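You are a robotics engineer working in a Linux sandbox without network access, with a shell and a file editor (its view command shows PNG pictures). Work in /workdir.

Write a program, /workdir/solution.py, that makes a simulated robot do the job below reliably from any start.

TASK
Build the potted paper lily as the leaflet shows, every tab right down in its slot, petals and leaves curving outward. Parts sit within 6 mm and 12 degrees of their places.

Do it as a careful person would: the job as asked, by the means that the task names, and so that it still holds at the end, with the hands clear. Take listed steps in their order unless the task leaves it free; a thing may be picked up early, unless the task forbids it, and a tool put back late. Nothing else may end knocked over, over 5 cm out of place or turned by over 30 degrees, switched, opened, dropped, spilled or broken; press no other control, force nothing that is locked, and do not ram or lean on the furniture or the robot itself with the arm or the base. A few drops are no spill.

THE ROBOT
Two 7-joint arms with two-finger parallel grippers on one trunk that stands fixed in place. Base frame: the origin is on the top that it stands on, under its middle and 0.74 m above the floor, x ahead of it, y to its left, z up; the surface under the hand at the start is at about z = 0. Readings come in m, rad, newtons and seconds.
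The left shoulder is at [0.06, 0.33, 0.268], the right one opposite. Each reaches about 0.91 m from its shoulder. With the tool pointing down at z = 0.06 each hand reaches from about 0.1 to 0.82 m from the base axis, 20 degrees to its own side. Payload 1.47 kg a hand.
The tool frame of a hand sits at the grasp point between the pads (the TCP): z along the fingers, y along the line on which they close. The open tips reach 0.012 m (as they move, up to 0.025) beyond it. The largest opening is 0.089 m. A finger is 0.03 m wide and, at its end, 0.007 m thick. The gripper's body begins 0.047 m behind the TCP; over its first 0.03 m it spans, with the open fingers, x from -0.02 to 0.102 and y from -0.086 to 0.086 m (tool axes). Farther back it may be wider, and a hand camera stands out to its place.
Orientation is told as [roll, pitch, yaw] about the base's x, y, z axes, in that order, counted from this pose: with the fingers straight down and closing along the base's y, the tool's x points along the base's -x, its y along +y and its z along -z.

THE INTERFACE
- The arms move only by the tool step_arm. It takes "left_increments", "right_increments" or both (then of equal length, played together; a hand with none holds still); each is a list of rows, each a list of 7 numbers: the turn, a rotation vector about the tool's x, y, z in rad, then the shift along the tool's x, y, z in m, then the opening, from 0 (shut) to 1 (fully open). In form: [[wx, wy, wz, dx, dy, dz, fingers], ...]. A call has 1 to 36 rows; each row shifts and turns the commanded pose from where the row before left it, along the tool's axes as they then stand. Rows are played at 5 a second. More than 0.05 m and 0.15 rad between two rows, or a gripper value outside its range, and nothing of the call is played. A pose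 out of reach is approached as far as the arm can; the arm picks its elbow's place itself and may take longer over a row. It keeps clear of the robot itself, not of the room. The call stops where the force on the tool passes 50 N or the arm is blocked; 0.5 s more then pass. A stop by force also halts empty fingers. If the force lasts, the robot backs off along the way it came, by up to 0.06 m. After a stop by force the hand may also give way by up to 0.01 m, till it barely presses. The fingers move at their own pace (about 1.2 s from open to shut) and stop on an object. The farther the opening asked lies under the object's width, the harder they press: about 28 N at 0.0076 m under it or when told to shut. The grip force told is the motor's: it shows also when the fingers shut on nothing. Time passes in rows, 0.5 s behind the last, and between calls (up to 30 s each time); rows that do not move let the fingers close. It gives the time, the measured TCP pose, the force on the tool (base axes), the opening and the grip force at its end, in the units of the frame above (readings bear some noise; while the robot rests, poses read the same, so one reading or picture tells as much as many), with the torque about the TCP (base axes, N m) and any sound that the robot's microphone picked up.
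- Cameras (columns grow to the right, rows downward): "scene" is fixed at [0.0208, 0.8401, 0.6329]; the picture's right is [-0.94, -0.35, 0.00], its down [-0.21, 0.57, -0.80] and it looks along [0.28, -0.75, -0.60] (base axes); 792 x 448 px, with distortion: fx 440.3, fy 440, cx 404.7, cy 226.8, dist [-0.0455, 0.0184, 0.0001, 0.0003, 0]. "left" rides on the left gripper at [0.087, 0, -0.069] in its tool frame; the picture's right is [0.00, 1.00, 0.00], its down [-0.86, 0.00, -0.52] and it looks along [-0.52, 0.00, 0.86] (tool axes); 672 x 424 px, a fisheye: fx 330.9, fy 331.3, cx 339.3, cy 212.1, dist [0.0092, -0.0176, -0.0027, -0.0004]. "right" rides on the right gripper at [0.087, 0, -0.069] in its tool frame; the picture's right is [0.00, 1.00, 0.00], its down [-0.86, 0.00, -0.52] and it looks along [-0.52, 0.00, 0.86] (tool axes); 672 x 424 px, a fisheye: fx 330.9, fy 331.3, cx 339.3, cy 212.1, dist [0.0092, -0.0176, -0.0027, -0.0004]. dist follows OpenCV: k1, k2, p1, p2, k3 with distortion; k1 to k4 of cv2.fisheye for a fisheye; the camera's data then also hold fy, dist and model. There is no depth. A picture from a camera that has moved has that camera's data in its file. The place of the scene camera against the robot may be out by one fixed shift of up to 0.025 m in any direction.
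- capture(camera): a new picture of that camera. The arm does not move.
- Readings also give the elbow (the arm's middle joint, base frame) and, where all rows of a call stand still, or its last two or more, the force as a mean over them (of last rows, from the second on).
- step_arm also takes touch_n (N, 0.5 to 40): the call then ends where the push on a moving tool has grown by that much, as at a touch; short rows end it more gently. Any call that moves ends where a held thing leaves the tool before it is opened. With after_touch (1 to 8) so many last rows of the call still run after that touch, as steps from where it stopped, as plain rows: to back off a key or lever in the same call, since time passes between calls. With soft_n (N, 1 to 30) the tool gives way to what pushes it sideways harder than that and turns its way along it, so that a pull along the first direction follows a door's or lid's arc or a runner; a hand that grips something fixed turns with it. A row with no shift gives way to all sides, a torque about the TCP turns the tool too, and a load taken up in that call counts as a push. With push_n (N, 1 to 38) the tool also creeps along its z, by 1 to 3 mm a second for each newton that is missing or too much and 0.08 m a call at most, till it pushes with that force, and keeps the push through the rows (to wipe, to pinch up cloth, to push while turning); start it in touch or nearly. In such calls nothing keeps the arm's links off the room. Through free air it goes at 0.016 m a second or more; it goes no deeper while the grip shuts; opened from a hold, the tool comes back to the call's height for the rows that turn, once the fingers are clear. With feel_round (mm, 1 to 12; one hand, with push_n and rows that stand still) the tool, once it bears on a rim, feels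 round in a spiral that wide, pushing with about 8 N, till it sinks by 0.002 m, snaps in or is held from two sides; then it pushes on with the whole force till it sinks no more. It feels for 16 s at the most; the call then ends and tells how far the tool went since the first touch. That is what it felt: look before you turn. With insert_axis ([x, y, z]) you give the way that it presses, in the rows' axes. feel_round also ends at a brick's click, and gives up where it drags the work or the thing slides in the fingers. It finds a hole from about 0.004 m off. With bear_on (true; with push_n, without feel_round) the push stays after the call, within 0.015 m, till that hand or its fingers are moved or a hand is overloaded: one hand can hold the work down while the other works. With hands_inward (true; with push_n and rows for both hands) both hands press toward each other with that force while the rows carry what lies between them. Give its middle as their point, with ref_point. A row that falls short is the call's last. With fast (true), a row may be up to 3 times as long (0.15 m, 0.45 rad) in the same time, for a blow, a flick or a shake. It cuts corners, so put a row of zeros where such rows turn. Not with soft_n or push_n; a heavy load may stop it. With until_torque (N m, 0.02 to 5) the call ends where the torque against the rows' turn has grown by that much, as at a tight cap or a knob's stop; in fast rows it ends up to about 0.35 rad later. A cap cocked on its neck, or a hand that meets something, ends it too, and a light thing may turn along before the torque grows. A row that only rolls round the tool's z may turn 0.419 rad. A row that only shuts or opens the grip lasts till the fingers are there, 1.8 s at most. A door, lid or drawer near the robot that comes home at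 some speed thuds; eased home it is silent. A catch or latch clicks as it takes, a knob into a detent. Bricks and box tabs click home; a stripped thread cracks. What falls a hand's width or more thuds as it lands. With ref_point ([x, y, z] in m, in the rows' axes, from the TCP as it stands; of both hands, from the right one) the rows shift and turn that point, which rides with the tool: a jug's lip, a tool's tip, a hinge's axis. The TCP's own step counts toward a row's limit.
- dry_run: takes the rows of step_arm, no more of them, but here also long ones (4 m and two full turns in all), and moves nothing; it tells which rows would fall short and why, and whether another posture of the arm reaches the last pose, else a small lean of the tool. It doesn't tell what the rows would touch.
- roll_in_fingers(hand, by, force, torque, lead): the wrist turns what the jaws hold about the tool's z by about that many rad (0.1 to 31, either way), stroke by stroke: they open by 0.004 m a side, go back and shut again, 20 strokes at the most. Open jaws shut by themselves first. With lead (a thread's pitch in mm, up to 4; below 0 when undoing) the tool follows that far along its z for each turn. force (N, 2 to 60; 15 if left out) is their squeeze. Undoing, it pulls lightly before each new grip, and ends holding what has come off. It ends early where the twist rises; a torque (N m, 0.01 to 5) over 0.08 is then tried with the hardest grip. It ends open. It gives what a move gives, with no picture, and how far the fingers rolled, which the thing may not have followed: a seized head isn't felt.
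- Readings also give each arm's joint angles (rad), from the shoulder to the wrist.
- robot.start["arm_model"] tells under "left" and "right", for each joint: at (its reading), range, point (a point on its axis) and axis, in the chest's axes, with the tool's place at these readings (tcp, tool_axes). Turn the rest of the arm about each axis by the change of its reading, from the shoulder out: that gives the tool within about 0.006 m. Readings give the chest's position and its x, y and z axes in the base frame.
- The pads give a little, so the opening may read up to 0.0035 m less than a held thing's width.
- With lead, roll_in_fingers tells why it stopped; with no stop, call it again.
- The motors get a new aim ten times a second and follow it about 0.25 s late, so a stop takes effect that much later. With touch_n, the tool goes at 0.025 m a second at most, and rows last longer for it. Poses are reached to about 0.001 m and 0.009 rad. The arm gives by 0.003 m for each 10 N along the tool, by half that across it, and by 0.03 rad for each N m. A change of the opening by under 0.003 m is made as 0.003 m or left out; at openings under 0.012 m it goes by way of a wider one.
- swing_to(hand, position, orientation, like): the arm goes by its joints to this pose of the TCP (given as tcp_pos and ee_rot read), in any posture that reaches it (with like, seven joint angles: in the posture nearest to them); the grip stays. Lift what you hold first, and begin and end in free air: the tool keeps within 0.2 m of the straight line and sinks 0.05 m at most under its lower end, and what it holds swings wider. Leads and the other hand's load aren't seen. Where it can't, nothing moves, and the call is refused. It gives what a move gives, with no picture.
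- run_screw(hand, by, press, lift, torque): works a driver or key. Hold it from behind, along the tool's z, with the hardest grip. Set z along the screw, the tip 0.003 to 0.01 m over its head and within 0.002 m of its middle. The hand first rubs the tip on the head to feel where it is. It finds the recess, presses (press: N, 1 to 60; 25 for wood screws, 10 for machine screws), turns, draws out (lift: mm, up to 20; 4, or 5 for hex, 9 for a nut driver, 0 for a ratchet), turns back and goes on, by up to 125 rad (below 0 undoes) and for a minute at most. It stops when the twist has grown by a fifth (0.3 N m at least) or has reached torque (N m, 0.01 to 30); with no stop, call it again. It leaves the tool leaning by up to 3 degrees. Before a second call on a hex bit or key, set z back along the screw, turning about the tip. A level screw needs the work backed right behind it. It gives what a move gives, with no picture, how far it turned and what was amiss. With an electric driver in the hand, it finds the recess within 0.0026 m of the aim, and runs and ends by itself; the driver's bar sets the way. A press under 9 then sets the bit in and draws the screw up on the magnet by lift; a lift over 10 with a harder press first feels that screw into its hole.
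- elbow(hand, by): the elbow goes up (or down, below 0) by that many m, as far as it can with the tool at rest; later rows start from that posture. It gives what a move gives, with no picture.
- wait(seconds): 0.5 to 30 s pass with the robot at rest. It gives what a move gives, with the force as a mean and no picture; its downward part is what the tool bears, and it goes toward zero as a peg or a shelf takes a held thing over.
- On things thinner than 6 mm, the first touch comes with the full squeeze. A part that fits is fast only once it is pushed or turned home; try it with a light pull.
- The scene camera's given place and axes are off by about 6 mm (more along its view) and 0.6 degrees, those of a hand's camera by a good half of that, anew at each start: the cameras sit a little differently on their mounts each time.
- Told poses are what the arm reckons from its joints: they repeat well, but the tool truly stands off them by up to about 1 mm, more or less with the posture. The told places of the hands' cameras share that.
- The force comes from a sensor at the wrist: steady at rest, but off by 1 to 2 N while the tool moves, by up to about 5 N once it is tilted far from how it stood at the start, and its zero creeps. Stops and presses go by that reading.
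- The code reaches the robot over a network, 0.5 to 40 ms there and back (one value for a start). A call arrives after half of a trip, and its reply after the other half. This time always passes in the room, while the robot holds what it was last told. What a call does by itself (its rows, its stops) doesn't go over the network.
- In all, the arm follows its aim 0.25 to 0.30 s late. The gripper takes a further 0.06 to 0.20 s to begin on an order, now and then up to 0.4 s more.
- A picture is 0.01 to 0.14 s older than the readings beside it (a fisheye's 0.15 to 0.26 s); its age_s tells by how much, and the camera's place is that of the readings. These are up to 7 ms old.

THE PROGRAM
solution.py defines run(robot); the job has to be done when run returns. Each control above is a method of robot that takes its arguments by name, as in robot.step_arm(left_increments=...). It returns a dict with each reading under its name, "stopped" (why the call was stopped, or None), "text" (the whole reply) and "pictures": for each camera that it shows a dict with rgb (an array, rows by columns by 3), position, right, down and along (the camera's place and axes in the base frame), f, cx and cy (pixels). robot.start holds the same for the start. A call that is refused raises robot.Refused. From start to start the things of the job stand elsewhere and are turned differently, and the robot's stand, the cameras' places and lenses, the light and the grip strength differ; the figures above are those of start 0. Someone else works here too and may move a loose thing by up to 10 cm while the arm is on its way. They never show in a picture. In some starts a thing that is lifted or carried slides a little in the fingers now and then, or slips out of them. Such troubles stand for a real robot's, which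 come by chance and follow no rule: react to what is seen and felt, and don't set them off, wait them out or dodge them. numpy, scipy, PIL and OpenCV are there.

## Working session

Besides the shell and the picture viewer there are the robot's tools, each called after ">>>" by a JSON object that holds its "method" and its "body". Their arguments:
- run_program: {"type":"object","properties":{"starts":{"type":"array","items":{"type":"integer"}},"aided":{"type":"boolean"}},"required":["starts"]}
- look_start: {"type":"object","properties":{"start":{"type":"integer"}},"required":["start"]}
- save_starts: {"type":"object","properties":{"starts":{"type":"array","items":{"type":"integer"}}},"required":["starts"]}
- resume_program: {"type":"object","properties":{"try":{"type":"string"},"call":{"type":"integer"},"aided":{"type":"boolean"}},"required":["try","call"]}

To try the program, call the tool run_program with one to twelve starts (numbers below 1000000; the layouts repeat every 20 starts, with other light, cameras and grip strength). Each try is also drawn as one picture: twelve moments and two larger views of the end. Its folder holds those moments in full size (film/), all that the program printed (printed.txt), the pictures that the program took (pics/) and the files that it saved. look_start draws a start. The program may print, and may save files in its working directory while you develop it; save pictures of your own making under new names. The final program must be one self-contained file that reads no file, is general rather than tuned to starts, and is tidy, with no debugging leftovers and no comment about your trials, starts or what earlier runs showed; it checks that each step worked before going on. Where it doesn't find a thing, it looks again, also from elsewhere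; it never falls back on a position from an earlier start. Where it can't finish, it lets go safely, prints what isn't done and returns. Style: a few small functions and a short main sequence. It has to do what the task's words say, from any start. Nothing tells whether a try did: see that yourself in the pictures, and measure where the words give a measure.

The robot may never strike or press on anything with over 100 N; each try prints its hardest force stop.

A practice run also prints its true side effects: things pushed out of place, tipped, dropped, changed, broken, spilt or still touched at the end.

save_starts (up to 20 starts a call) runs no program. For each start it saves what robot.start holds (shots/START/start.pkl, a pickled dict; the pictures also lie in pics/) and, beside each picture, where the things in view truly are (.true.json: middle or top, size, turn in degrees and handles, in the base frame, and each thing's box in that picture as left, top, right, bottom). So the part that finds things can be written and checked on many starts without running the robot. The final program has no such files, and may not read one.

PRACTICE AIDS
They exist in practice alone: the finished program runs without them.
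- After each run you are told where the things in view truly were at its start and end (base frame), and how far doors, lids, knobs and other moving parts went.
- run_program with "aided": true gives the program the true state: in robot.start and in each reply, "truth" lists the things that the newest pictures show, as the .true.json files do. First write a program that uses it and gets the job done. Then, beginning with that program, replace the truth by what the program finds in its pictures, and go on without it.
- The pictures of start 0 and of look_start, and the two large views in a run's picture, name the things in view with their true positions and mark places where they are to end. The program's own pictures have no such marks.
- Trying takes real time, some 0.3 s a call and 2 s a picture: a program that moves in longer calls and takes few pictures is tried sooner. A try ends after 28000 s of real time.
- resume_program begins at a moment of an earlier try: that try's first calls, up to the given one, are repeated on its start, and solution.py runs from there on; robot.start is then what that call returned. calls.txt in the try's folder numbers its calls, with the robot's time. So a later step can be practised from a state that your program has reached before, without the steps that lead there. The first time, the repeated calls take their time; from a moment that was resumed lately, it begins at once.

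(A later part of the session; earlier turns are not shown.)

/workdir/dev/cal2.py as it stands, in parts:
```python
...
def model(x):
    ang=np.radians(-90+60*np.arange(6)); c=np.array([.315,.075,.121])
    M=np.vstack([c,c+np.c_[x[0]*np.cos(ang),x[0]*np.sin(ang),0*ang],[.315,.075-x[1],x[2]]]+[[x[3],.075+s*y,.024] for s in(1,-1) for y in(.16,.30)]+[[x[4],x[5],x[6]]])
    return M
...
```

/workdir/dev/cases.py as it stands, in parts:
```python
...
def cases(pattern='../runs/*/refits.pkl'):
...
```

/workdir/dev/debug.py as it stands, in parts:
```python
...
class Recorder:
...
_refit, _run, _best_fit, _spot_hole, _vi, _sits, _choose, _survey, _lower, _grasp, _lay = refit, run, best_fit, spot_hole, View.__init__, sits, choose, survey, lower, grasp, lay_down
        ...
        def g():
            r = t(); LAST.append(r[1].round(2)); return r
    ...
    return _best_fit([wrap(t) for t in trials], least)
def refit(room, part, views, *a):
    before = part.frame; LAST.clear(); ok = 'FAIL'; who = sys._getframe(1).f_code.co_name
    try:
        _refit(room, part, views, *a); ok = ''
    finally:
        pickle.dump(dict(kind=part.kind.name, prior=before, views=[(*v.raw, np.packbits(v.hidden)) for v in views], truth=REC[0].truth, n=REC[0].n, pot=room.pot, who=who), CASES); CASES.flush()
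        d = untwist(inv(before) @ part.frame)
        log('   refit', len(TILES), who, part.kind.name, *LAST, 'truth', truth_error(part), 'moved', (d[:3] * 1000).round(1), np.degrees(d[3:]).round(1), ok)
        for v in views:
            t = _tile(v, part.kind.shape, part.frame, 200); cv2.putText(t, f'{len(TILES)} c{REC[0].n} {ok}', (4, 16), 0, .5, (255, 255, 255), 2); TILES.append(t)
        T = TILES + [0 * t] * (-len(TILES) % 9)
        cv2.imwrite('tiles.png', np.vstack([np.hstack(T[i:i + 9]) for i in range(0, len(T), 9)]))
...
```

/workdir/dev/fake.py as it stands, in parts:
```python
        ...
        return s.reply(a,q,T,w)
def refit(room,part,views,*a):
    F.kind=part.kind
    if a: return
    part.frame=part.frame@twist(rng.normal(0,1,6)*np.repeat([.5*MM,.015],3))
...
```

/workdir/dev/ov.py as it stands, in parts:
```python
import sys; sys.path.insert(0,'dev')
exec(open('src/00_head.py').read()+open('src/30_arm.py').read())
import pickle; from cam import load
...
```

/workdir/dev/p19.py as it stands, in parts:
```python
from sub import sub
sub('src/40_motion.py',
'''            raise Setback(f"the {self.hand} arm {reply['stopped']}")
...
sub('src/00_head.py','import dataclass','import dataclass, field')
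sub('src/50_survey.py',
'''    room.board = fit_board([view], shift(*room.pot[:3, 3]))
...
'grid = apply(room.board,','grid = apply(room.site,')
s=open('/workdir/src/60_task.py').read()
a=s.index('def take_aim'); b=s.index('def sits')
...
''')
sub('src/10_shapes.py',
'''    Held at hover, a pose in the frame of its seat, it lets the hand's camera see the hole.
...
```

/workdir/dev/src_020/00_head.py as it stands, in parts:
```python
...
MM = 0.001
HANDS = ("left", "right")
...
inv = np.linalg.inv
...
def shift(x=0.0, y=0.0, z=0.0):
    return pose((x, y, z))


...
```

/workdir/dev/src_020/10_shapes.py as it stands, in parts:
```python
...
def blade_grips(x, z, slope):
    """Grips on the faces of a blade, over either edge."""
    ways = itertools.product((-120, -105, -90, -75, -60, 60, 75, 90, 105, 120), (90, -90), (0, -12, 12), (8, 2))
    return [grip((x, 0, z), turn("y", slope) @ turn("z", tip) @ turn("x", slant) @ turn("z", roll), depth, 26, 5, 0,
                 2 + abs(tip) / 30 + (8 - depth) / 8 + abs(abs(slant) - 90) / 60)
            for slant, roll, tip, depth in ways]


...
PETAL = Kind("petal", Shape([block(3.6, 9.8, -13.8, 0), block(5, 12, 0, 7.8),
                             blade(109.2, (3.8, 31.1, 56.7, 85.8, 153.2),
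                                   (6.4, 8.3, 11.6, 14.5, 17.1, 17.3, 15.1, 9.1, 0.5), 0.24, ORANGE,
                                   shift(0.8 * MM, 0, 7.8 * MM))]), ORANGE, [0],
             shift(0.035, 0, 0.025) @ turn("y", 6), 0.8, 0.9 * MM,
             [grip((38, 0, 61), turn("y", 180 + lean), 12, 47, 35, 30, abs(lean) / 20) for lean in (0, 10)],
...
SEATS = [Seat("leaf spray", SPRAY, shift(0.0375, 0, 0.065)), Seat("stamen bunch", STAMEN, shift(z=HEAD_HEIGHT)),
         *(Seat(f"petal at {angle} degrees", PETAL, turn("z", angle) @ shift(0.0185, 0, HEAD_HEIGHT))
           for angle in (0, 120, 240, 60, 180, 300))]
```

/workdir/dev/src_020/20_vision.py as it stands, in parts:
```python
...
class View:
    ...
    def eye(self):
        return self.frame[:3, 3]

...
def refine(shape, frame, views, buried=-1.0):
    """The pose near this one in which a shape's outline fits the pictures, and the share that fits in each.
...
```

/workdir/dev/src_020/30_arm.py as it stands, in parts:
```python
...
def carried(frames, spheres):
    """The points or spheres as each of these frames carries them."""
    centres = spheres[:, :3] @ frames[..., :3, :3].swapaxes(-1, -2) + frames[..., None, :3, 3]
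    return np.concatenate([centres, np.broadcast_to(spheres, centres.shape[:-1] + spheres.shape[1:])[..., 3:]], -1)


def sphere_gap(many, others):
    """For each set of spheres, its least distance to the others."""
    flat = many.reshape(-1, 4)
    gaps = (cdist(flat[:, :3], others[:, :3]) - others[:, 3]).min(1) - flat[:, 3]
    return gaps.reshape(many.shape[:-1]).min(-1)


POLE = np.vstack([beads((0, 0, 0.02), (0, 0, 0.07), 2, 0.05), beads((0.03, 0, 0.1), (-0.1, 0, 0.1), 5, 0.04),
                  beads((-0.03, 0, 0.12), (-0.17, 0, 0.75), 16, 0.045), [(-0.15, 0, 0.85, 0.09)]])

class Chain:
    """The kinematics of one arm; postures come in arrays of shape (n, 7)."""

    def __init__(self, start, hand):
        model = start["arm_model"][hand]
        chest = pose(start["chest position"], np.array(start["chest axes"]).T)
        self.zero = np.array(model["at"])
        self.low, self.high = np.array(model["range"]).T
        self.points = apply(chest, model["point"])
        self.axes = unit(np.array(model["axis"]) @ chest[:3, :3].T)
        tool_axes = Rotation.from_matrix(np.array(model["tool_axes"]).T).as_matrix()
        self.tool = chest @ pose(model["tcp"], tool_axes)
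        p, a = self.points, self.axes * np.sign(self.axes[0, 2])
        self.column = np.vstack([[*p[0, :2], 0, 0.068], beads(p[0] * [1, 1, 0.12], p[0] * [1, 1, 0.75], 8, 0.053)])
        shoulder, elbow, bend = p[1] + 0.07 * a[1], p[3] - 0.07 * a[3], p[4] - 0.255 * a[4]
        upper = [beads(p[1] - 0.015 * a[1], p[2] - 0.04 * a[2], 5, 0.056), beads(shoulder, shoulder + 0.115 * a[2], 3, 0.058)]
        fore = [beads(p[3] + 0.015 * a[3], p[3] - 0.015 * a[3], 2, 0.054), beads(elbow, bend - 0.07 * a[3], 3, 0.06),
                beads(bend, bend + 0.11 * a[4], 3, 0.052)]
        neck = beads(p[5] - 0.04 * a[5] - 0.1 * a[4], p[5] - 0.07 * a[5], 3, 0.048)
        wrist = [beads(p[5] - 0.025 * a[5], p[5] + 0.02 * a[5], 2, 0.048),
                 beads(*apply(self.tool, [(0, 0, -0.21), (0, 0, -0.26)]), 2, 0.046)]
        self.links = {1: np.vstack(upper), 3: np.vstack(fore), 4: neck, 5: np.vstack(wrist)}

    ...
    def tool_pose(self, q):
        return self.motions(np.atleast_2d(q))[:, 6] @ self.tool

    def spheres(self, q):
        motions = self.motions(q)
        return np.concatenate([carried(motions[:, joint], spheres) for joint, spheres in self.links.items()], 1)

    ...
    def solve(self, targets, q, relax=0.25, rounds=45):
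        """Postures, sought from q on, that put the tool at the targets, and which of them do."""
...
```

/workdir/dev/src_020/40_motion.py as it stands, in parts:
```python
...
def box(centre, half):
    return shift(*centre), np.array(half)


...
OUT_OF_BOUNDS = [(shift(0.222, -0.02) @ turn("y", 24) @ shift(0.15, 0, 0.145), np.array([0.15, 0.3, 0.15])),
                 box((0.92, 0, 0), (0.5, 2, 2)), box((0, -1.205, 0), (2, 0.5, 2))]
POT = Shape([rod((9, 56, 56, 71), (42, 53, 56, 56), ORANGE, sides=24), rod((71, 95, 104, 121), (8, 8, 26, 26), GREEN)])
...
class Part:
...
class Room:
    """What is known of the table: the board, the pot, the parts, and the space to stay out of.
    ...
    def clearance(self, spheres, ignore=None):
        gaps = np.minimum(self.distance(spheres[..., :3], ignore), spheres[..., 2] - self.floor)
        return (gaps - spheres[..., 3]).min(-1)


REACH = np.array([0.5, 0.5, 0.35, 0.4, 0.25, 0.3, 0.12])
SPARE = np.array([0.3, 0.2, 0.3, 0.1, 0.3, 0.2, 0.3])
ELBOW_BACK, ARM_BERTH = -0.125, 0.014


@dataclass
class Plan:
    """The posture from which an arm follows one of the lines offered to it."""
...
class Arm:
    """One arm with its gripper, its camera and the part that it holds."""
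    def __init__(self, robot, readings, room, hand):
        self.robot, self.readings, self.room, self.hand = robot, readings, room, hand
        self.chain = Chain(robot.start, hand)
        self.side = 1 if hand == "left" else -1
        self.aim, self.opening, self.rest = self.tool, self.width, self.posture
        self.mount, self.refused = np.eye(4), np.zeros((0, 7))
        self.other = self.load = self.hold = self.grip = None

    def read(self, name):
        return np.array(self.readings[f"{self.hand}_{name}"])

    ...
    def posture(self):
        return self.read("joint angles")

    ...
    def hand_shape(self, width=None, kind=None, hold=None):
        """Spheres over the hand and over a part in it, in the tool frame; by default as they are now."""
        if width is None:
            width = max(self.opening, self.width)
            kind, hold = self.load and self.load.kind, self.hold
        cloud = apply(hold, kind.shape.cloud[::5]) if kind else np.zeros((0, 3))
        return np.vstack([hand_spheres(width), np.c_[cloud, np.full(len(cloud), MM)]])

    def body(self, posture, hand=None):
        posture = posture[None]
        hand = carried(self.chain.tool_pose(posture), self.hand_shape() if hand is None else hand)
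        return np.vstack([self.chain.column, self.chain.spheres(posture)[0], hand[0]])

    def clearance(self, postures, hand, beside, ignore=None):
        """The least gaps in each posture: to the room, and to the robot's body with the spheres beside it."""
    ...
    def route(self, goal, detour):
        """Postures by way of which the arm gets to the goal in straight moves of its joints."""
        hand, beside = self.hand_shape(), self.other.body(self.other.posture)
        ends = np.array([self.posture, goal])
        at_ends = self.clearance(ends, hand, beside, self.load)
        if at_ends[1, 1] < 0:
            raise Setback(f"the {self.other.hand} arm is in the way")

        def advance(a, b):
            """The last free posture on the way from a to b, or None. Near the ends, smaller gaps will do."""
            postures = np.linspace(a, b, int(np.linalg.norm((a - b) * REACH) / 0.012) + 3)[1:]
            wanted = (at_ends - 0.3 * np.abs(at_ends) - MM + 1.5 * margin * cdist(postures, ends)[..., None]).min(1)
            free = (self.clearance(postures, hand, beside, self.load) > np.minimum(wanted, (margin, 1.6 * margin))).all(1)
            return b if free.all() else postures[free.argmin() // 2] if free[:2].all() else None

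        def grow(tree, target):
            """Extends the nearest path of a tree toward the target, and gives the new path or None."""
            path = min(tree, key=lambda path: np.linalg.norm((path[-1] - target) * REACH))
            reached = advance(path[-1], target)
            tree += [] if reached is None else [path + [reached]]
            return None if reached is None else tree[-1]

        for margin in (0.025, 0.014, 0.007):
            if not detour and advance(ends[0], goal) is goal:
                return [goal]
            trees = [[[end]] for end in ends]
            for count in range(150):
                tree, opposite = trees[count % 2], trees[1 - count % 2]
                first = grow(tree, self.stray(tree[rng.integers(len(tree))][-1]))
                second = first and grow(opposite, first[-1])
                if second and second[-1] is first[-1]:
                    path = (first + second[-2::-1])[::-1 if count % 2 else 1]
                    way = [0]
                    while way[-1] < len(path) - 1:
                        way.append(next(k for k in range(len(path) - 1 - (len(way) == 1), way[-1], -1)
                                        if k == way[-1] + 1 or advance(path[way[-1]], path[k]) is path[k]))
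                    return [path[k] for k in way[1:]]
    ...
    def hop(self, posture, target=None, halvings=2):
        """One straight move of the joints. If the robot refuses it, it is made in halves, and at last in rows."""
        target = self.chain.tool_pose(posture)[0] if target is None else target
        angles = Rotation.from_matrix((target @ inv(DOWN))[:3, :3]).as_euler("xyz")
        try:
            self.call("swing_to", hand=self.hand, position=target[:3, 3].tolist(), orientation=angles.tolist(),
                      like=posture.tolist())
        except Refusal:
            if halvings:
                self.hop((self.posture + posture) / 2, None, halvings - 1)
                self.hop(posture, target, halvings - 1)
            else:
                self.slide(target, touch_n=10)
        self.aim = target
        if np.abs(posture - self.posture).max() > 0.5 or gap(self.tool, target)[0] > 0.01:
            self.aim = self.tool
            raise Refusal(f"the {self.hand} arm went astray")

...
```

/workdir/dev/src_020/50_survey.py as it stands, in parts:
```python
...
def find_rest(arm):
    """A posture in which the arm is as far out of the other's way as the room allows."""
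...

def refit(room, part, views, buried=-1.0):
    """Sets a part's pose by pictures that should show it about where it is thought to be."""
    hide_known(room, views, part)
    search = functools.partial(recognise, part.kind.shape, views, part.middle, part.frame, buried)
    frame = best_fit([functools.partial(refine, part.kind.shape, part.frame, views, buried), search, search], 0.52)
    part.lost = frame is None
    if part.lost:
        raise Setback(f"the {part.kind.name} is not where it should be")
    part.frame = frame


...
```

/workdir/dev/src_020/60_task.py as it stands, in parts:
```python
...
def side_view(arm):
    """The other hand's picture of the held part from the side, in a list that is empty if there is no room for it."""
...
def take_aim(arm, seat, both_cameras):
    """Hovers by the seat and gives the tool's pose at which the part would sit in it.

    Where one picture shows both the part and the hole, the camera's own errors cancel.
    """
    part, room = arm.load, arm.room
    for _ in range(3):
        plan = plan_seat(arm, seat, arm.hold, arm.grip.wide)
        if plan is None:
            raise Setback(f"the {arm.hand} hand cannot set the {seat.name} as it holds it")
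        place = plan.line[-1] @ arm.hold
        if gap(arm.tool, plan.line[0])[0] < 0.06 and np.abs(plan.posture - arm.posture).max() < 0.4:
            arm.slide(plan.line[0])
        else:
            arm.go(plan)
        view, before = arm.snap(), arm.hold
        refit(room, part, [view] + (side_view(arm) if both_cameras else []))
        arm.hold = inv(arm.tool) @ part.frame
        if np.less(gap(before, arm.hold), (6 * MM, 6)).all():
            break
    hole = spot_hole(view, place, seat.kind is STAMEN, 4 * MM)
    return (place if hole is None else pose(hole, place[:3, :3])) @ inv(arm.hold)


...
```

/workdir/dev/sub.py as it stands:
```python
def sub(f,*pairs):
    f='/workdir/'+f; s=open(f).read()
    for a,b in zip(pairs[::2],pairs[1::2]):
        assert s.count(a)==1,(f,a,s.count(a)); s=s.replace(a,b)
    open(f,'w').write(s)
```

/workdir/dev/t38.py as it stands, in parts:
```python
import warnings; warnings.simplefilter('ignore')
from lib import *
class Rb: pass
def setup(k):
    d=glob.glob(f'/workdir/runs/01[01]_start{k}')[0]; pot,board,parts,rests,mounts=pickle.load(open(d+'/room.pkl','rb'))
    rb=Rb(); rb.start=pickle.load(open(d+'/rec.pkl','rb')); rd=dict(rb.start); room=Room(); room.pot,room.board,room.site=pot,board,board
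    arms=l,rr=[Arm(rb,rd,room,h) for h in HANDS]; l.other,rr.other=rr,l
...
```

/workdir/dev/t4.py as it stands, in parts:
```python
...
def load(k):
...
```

```bash
cd /workdir/dev; export OMP_NUM_THREADS=1; sed -n '496,508p;541,552p' ../runs/020_start102/log.txt | cut -c1-150; cat > state.py <<'E'
from t38 import *
from cases import cases
def state(run,upto,layout):
    f=open(f'/workdir/runs/{run}/rec.pkl','rb'); st=pickle.load(f); rd=dict(st); hist=[]
    for n in range(upto):
        c=pickle.load(f); r=pickle.load(f)
        if isinstance(r,dict): rd.update(r); hist.append((c,r))
    pot,board,parts,rests,mounts=pickle.load(open(glob.glob(f'/workdir/runs/01[01]_start{layout}')[0]+'/room.pkl','rb'))
    rb=Rb(); rb.start=st; room=Room(); room.pot,room.board,room.site=pot,board,board
    arms=l,rr=[Arm(rb,rd,room,h) for h in HANDS]; l.other,rr.other=rr,l
    for a in arms: a.rest=find_rest(a)
    room.floor=0
    return arms,room,hist
E
cat > t53.py <<'E'
from state import *
arms,room,hist=state('020_start102',508,2); l,r=arms
room.parts=[Part(s.kind,room.pot@s.frame,s) for s in SEATS[:7]]
c=[c for c in cases('../runs/020_start102/refits.pkl') if c['n']==502][0]; fr=refine(PETAL.shape,c['prior'],c['views'])[0]
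p=Part(PETAL,shift(z=.03)@fr); room.parts.append(p); r.load=p; r.hold=inv(r.tool)@p.frame; r.opening=0
hand,beside=r.hand_shape(),l.body(l.posture)
for (n,kw),x in hist[-16:]:
    q=np.array(x['right_joint angles']); print(n,q,r.clearance(q[None],hand,beside,p)*1000)
q=r.posture[None]; L=r.chain.spheres(q)[0]; H=carried(r.chain.tool_pose(q),hand)[0]
for nm,X in (('pole',POLE),('other',beside)): print(nm,[(sphere_gap(g[None],X)[0]*1000).round() for g in (L[:8],L[8:16],L[16:19],L[19:],H)])
print('room',[(room.clearance(g[None],p)[0]*1000).round() for g in (L[:8],L[8:16],L[16:19],L[19:],H)])
pickle.dump((r.hold,),open('/tmp/h.pkl','wb'))
if len(sys.argv)>1:
  r.trail=[np.array(x['right_joint angles']) for (n,kw),x in hist if n=='swing_to' and kw['hand']=='right']
  for i in range(int(sys.argv[1])):
    t=time.time()
    try: print(len(r.route(r.rest,0)),round(time.time()-t,1))
    except Setback as e: print(e,round(time.time()-t,1))
E
python3 t53.py 3
```

```text
chosen petal at 300 degrees [-0.01   0.165  0.012] set right pick right others
484 773.1 step_ r [283.2 -22.5 236.9] q [ 0.79  0.09  0.24  1.9  -0.14  1.63  2.01] F [-0.55, 0.21, -0.3] w 0.0255 0.1   
485 776.4 swing r [412.3 -39.5 484. ] q [ 0.68  0.07  0.18  1.24 -0.3   1.86  1.39] F [-0.1, 0.4, 0.0] w 0.0255 0.0 dq 0.158  
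486 777.9 swing r [ 402.6 -191.5  705.8] q [ 0.58  0.04  0.12  0.57 -0.47  2.09  0.76] F [0.3, 0.2, 0.8] w 0.0255 0.1 dq 0.315  
487 780.3 swing r [369.7  66.4 437.4] q [ 0.66  0.04  0.29  1.43 -0.08  1.55  0.02] F [-0.4, 0.3, -0.3] w 0.0255 0.0 dq 0.132  
488 782.2 swing r [159.2  60.7 133.4] q [ 0.75  0.03  0.44  2.3   0.3   1.   -0.72] F [-0.9, 0.4, -0.8] w 0.0255 0.0 dq 0.254  
489 783.3 swing r [ 66.  103.5  83.9] q [ 1.07  0.16  0.35  2.34  0.49  0.75 -0.82] F [-0.8, 0.2, -0.7] w 0.0255 0.1 dq 0.038  
490 784.1 swing r [ 12.5 147.5  86.8] q [ 1.13  0.22  0.43  2.29  0.58  0.6  -0.8 ] F [-0.8, 0.3, -0.5] w 0.0255 0.0 dq 0.037  
492 capture right
493 787.2 step_ r [ -9.3 137.1 107.8] q [ 1.14  0.14  0.46  2.33  0.6   0.63 -0.75] F [-0.8, 0.4, -1.0] w 0.0255 0.1   
495 capture right
496 789.5 step_ r [ 13.4 149.   87. ] q [ 1.12  0.23  0.44  2.29  0.58  0.6  -0.8 ] F [-0.6, 0.3, -0.9] w 0.0255 0.0   
   refit 40 close_in petal [0.9  0.67] [0.9  0.67] [0.91 0.69] truth [-3.3  0.8 -2.6  1.3] moved [1.1 1.6 1.4] [ 4.7 -0.4 -0.2] 
509 847.9 swing r [ 54.  149.7 109.8] q [ 0.86  0.16  0.77  2.32 -0.51  0.59 -2.58] F [-0.1, 0.0, 0.0] w 0.006 22.9 dq 0.056  
510 848.9 swing r [181.2 117.7  96.6] q [ 0.73  0.17  0.64  2.31 -0.5   0.67 -2.5 ] F [0.2, 0.1, 0.2] w 0.006 23.3 dq 0.015  
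511 851.3 swing r [453.3 -24.2  93. ] q [ 0.54  0.42  0.18  1.88 -0.2   1.07 -1.05] F [-0.9, 0.1, -0.3] w 0.006 23.0 dq 0.039  
512 855.2 step_ r [449.4 -34.5  45.1] q [ 0.54  0.47  0.17  1.95 -0.22  0.94 -1.02] F [-0.4, 0.2, -0.3] w 0.006 22.7   
513 856.4 step_ r [449.3 -34.5  45.1] q [ 0.54  0.47  0.17  1.95 -0.22  0.94 -1.02] F [-0.38, 0.16, -0.14] w 0.026 0.1   
514 858.1 step_ r [452.2 -26.8  79.3] q [ 0.54  0.43  0.18  1.9  -0.21  1.03 -1.03] F [-0.3, 0.2, -0.3] w 0.026 0.0   
   laid petal [ 0.429 -0.021  0.03 ]
515 859.2 swing r [457.9 -81.6 144.5] q [ 0.46  0.23  0.16  1.98 -0.18  1.13 -1.11] F [-0.6, 0.0, -0.4] w 0.026 0.0 dq 0.008  
516 861.6 swing r [ 241.3 -620.   380.1] q [-0.4  -0.5  -0.44  2.02 -0.21  1.58 -1.58] F [-0.3, 0.3, -0.2] w 0.026 0.1 dq 0.023  
517 864.6 swing l [267.4 326.9 316. ] q [-0.53 -0.61  0.56  2.26 -0.01  1.87  2.49] F [0.5, -0.7, 0.4] w 0.018 0.2 dq 0.012  
519 capture left
520 868.2 swing l [285.2 201.6 314. ] q [ 0.19 -0.56  0.51  2.26 -0.16  1.68  2.18] F [-0.1, -0.5, 0.7] w 0.018 0.1 dq 0.008  
step_arm [ 1.143  0.141  0.457  2.325  0.6    0.628 -0.75 ] [[69.654 27.031]]
wait [ 1.143  0.141  0.457  2.327  0.6    0.628 -0.75 ] [[68.965 27.546]]Traceback (most recent call last):
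  File "/workdir/dev/t53.py", line 8, in <module>
    q=np.array(x['right_joint angles']); print(n,q,r.clearance(q[None],hand,beside,p)*1000)
               ~^^^^^^^^^^^^^^^^^^^^^^
KeyError: 'right_joint angles'
```

```bash
cd /workdir/dev; export OMP_NUM_THREADS=1; sed -i "s/in hist\[-16:\]:/in [h for h in hist[-16:] if h[0][0] in ('step_arm','swing_to')]:/" t53.py; python3 t53.py 3
```

```text
step_arm [ 1.143  0.141  0.457  2.325  0.6    0.628 -0.75 ] [[69.654 27.031]]
step_arm [ 1.119  0.229  0.435  2.286  0.576  0.602 -0.798] [[48.24 22.42]]
step_arm [ 1.121  0.227  0.435  2.288  0.576  0.6   -0.796] [[48.392 22.983]]
swing_to [ 0.897  0.084  0.586  2.335 -0.26   0.785 -2.349] [[61.226 22.689]]
swing_to [ 0.862  0.204  0.824  2.234 -0.216  0.632 -2.429] [[92.061  6.34 ]]
swing_to [ 0.953  0.339  0.775  2.213 -0.447  0.557 -2.487] [[55.645  3.938]]
step_arm [ 0.976  0.401  0.75   2.175 -0.48   0.574 -2.496] [[42.911 10.255]]
step_arm [ 1.007  0.443  0.714  2.166 -0.529  0.55  -2.463] [[27.721 11.798]]
step_arm [ 1.066  0.522  0.641  2.147 -0.614  0.499 -2.4  ] [[-2.792 12.75 ]]
step_arm [ 1.066  0.522  0.641  2.147 -0.614  0.499 -2.4  ] [[-2.792 12.75 ]]
step_arm [ 1.028  0.482  0.689  2.149 -0.569  0.536 -2.435] [[16.131 15.725]]
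step_arm [ 1.004  0.454  0.719  2.152 -0.538  0.559 -2.457] [[28.167 14.43 ]]
pole [np.float64(171.0), np.float64(61.0), np.float64(86.0), np.float64(14.0), np.float64(16.0)]
other [np.float64(379.0), np.float64(133.0), np.float64(35.0), np.float64(29.0), np.float64(58.0)]
room [np.float64(210.0), np.float64(288.0), np.float64(246.0), np.float64(222.0), np.float64(28.0)]
the right arm finds no free way 15.4
the right arm finds no free way 15.5
the right arm finds no free way 16.4
```

```bash
cd /workdir/dev; export OMP_NUM_THREADS=1; python3 - <<'E'
from sub import sub
sub('src/40_motion.py','''        for margin in (0.025, 0.014, 0.007):''','''        for margin in (0.025, 0.014, 0.007, 0.002):''',
'''            trees = [[[end]] for end in ends]
''','''            trees = [[[end]] for end in ends]
            for earlier in self.trail[:-5:-1]:
                grow(trees[0], earlier)
''',
'''        self.mount, self.refused = np.eye(4), np.zeros((0, 7))
''','''        self.mount, self.refused, self.trail = np.eye(4), np.zeros((0, 7)), []
''',
'''        self.aim = target
        if np.abs(posture - self.posture)''','''        self.aim = target
        self.trail.append(self.posture)
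        if np.abs(posture - self.posture)''',
'''        """Postures by way of which the arm gets to the goal in straight moves of its joints."""''','''        """Postures by way of which the arm gets to the goal in straight moves of its joints.

        Two trees of paths grow toward each other; the first one begins along the way by which the arm came.
        """''')
sub('src/10_shapes.py','depth, 26, 5, 0,\n','depth, 26, 7, 0,\n')
sub('src/50_survey.py','def refit(room, part, views, buried=-1.0):','def refit(room, part, views, buried=-1.0, least=0.52):','search, search], 0.52)','search, search], least)')
sub('src/60_task.py','(side_view(arm) if both_cameras else []))','(side_view(arm) if both_cameras else []), least=0.4)')
s=open('debug.py').read().replace('def refit(room, part, views, *a):','def refit(room, part, views, *a, **k):').replace('_refit(room, part, views, *a);','_refit(room, part, views, *a, **k);'); open('debug.py','w').write(s)
s=open('fake.py').read().replace('def refit(room,part,views,*a):','def refit(room,part,views,*a,**k):'); open('fake.py','w').write(s)
E
python3 t53.py 6 | tail -6
```

```text
5 21.2
4 20.7
4 19.6
4 20.7
4 22.1
4 18.2
```

```bash
cd /workdir/dev; export OMP_NUM_THREADS=1; python3 - <<'E'
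from sub import sub
sub('src/40_motion.py','''        for margin in (0.025, 0.014, 0.007, 0.002):''','''        for margins in np.array([(25, 40), (14, 22), (7, 11), (7, 2)]) * MM:''',
'''- MM + 1.5 * margin * cdist(postures, ends)[..., None]).min(1)''','''- MM + 1.5 * margins[0] * cdist(postures, ends)[..., None]).min(1)''',
'np.minimum(wanted, (margin, 1.6 * margin))','np.minimum(wanted, margins)')
E
cat > t54.py <<'E'
from lib import *
S=[];P=[];W=[]
for d in sorted(sum((glob.glob('../runs/'+p) for p in sys.argv[1:]),[])):
    f=open(d+'/rec.pkl','rb'); st=pickle.load(f); n=0; rd=dict(st); ch={h:Chain(st,h) for h in HANDS}; poty=[t for t in st.get('truth',[]) if 'pot' in t['name']]; wall=poty[0]['centre'][1]-.712 if poty else -9; w=(9,)
    while True:
        try: (name,kw)=pickle.load(f); r=pickle.load(f)
        except Exception: break
        n+=1
        if isinstance(r,str): continue
        if name in('swing_to','step_arm') and not r['stopped']:
            h=kw.get('hand') or ('left' if 'left_increments' in kw else 'right'); q=np.array(r[h+'_joint angles'])[None]; q0=np.array(rd[h+'_joint angles'])[None]
            want=np.array(kw['like'])[None] if name=='swing_to' else ch[h].solve(ch[h].tool_pose(q),q0,0,8)[0]
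            dev=np.linalg.norm(ch[h].spheres(q)[0,:,:3]-ch[h].spheres(want)[0,:,:3],axis=1).max()
            (S if name=='swing_to' else P).append((round(dev*1000),d[8:],n,q[0].round(1)))
            L=ch[h].spheres(np.linspace(q0[0],q[0],6)); w=min(w,((L[...,1]-L[...,3]).min()-wall,n))
        rd.update(r)
    W.append((d[8:],round(w[0]*1000),w[1]) if len(w)>1 else None)
for X in (S,P):
    X.sort(key=lambda x:-x[0]); print(len(X),np.percentile([x[0] for x in X],[50,90,99,99.9]))
    for x in X[:8]: print(*x)
print([w for w in W if w and w[1]<100])
E
python3 t54.py '019*' '020*'
```

```text
2744 [  2.      7.     14.    121.682]
186 019_start203 490 [ 0.2 -0.2  0.2  1.2  2.4 -0.2 -2.1]
149 020_start272 164 [ 0.5  0.9 -0.2  0.7  1.1  2.2 -1.8]
141 020_start272 165 [ 0.6  0.7 -0.3  0.7  1.   2.2 -0.8]
115 020_start129 286 [ 1.4 -1.2 -0.   2.2 -0.2  2.   0.8]
23 020_start250 598 [ 0.6  0.   0.5  1.2  0.1  1.9 -2.2]
20 019_start203 673 [ 0.6  0.   0.2  1.8  0.   1.3 -2.3]
20 020_start78 248 [-1.2 -0.9  0.4  2.9  1.1  1.7 -0.7]
19 020_start102 486 [ 0.6  0.   0.1  0.6 -0.5  2.1  0.8]
5352 [0. 0. 2. 7.]
13 020_start272 306 [ 1.9 -0.5 -1.   2.3  2.7 -1.2 -2.5]
12 019_start272 435 [ 1.1  0.2  0.3  2.4 -0.9  1.3 -2.2]
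8 019_start203 574 [ 1.2 -0.2  0.3  2.9  2.6 -0.6 -0.2]
8 020_start203 406 [ 1.   0.2  0.4  2.5 -0.2  0.5  0.6]
8 020_start272 305 [ 1.9 -0.5 -1.   2.3  2.7 -1.2 -2.5]
7 019_start319 280 [0.9 0.2 0.3 2.3 0.1 0.9 2.2]
7 020_start78 433 [-0.3 -0.2 -0.1  2.3  0.6  1.4  1.3]
6 019_start226 467 [ 1.   0.2  0.4  2.5 -0.6  0.4  1.5]
[('019_start203', 30, 34), ('019_start226', 27, 307), ('019_start250', 31, 1017), ('019_start272', 3, 283), ('019_start297', 62, 69), ('019_start319', 86, 584), ('019_start47', 50, 548), ('019_start89', 31, 333), ('020_start102', 71, 307), ('020_start129', 44, 284), ('020_start203', 32, 357), ('020_start250', 57, 501), ('020_start272', 40, 438), ('020_start47', 66, 406), ('020_start56', 64, 145)]
```

```bash
cd /workdir/dev; export OMP_NUM_THREADS=1; cat > t55.py <<'E'
from lib import *
for a in sys.argv[1:]:
    d,m=a.split('#'); m=int(m); f=open('../runs/'+d+'/rec.pkl','rb'); st=pickle.load(f); rd=dict(st)
    for n in range(1,m+2):
        (name,kw)=pickle.load(f); r=pickle.load(f)
        if n>=m-2 and name=='swing_to':
            h=kw['hand']; ch=Chain(st,h); like=np.array(kw['like'])
            print(d,n,h,(np.array(kw['position'])*1000).round(),'like',like.round(2),'elbow',(ch.spheres(like[None])[0,8:10,:3].mean(0)*1000).round(),'got',r if isinstance(r,str) else (np.round(r[h+'_joint angles'],2),np.round(np.array(r[h+'_elbow'])*1000),r['clock']-rd['clock']))
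        if isinstance(r,dict): rd.update(r)
E
python3 t55.py 019_start203#490 020_start272#164 020_start129#286
```

```text
019_start203 488 left [423. 195. 495.] like [-1.48 -0.49  1.13  1.29 -2.52 -1.56  2.53] elbow [ 96. 208. 537.] got (array([-1.52, -0.54,  1.1 ,  1.3 , -2.46, -1.59,  2.48]), array([100., 199., 532.]), 1.3999999999999773)
019_start203 489 left [430. 222. 664.] like [-1.82 -0.31  1.32  0.63 -2.51 -1.58  2.69] elbow [128. 268. 551.] got (array([-1.8 , -0.34,  1.2 ,  0.66, -2.4 , -1.59,  2.65]), array([126., 263., 550.]), 1.5)
019_start203 490 left [542. 190. 857.] like [-1.03 -0.3   0.71  1.39 -1.23 -0.5   1.99] elbow [ 64. 271. 560.] got (array([ 0.21, -0.17,  0.2 ,  1.2 ,  2.35, -0.18, -2.05]), array([ 59., 319., 566.]), 6.399999999999977)
019_start203 491 left [572. 431. 626.] like [-0.17 -0.41 -0.14  1.97  1.3   0.61 -0.96] elbow [-11. 326. 557.] got (array([-0.16, -0.42, -0.15,  1.97,  1.3 ,  0.6 , -0.96]), array([-11., 327., 557.]), 2.2999999999999545)
020_start272 163 right [419. 158. 314.] like [ 0.47  0.93  0.29  0.74  0.78  1.93 -1.79] elbow [ 290. -197.  402.] got (array([ 0.48,  0.94,  0.27,  0.73,  0.8 ,  1.95, -1.78]), array([ 290., -195.,  400.]), 2.5)
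020_start272 164 right [442.  77. 362.] like [ 0.43  1.25  0.39  0.03  0.79  2.32 -1.42] elbow [ 318. -188.  313.] got (array([ 0.51,  0.87, -0.19,  0.69,  1.11,  2.23, -1.76]), array([ 289., -213.,  418.]), 1.3000000000000114)
020_start272 165 right [449.  47. 412.] like [ 0.42  1.08  0.16  0.03  0.8   2.34 -0.44] elbow [ 315. -207.  361.] got (array([ 0.57,  0.7 , -0.33,  0.7 ,  0.99,  2.21, -0.77]), array([ 260., -222.,  460.]), 3.400000000000034)
020_start129 284 right [ 330. -500.  380.] like [-0.31 -0.53 -0.18  2.09 -0.09  1.58 -2.03] elbow [ -41. -308.  547.] got (array([-0.31, -0.52, -0.18,  2.08, -0.09,  1.58, -2.04]), array([ -40., -308.,  547.]), 3.3000000000000114)
020_start129 285 left [287. -16. 439.] like [ 0.92 -0.44  0.13  1.97 -0.15  1.28  1.04] elbow [  8. 388. 555.] got (array([ 0.9 , -0.44,  0.16,  1.97, -0.14,  1.28,  1.03]), array([  5., 386., 555.]), 2.400000000000034)
020_start129 286 left [147. 233. 458.] like [ 0.94 -1.18  0.03  2.18 -0.08  1.89  0.47] elbow [-90. 531. 428.] got (array([ 1.37, -1.18, -0.03,  2.17, -0.23,  1.96,  0.81]), array([ 12., 576., 429.]), 1.5)
020_start129 287 left [177. 126. 214.] like [ 0.97 -1.17  0.2   2.94  0.05  1.12  0.54] elbow [-89. 530. 430.] got (array([ 0.96, -1.18,  0.22,  2.94,  0.06,  1.12,  0.53]), array([-93., 529., 428.]), 1.6999999999999886)
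```

```bash
cd /workdir/dev; export OMP_NUM_THREADS=1; python3 - <<'E'
from sub import sub
sub('src/30_arm.py','''        self.low, self.high = np.array(model["range"]).T
''','''        self.low, self.high = np.array(model["range"]).T
        self.low[3] = STRAIGHT_ELBOW
''','''

class Chain:''','''
SPARE = np.array([0.3, 0.2, 0.3, 0.1, 0.3, 0.2, 0.3])
STRAIGHT_ELBOW = 0.5


class Chain:''')
sub('src/40_motion.py','''SPARE = np.array([0.3, 0.2, 0.3, 0.1, 0.3, 0.2, 0.3])
''','','box((0, -1.205, 0)','box((0, -1.195, 0)')
E
grep -n -B4 -A4 "^SPARE" ../src/30_arm.py; python3 t38.py | cut -c1-170 | sed -n '1p;4p;10p;13p'; python3 t53.py 2 | tail -2; cat t23.py | head -20; ./build.sh dev/debug.py
```

```text
40-
41-POLE = np.vstack([beads((0, 0, 0.02), (0, 0, 0.07), 2, 0.05), beads((0.03, 0, 0.1), (-0.1, 0, 0.1), 5, 0.04),
42-                  beads((-0.03, 0, 0.12), (-0.17, 0, 0.75), 16, 0.045), [(-0.15, 0, 0.85, 0.09)]])
43-
44:SPARE = np.array([0.3, 0.2, 0.3, 0.1, 0.3, 0.2, 0.3])
45-STRAIGHT_ELBOW = 0.5
46-
47-
48-class Chain:
0 [0.315 0.075] -0.2 l  [240. 620. 380.] [-0.6 -0.5 -0.3  2.  -0.2  1.6 -2.4] r  [ 330. -500.  380.] [-0.3 -0.5 -0.2  2.1 -0.1  1.6 -2. ]
4 20.4
4 16.0
import pickle,glob,os,sys,numpy as np
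np.set_printoptions(precision=3,suppress=True,linewidth=220)
def recs(path):
    f=open(path+'/rec.pkl','rb'); out=[]
    while True:
        try: out.append(pickle.load(f))
        except EOFError: break
    return out[0], list(zip(out[1::2],out[2::2]))
for d in sorted(sum((glob.glob('../runs/'+p) for p in sys.argv[1:]),[])):
    if not os.path.exists(d+'/rec.pkl'): continue
    s,R=recs(d)
    if 'truth' not in s: continue
    known=[(t['name'],np.array(t['centre'])) for t in s['truth']]; rd=dict(s); pots=[]
    for i,((name,kw),r) in enumerate(R):
        if isinstance(r,str): continue
        rd.update(r)
        if name!='capture': continue
        for t in r.get('truth',[]):
            c=np.array(t['centre'])
            if 'pot' in t['name']: pots.append(np.r_[c[:2]*1000,t['yaw']])
1635 solution.pyTraceback (most recent call last):
  File "/workdir/dev/t38.py", line 13, in <module>
    r=find_rest(a); out+=[a.hand[0], 'NONE' if r is a.rest else '', (a.chain.tool_pose(r)[0,:3,3]*1000).round(), r.round(1)]
  File "/workdir/src/50_survey.py", line 96, in find_rest
    raise Setback(f"the {arm.hand} arm has no room to stand aside")
lib.Setback: the right arm has no room to stand aside
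```

```bash
cd /workdir; wc -l src/*; cat dev/build.sh
```

```text
   88 src/00_head.py
  179 src/10_shapes.py
  248 src/20_vision.py
  115 src/30_arm.py
  325 src/40_motion.py
  228 src/50_survey.py
  341 src/60_task.py
 1524 total
#!/bin/bash
# build.sh            -> clean solution.py
# build.sh a.py b.py  -> solution.py with dev files appended
cd /workdir
python3 - "$@" <<'P'
import sys,glob
parts=[open(f).read().strip('\n') for f in sorted(glob.glob('src/*.py'))+sys.argv[1:]]
open('solution.py','w').write('\n\n\n'.join(parts)+'\n')
P
python3 -m py_compile solution.py && wc -l solution.py
```

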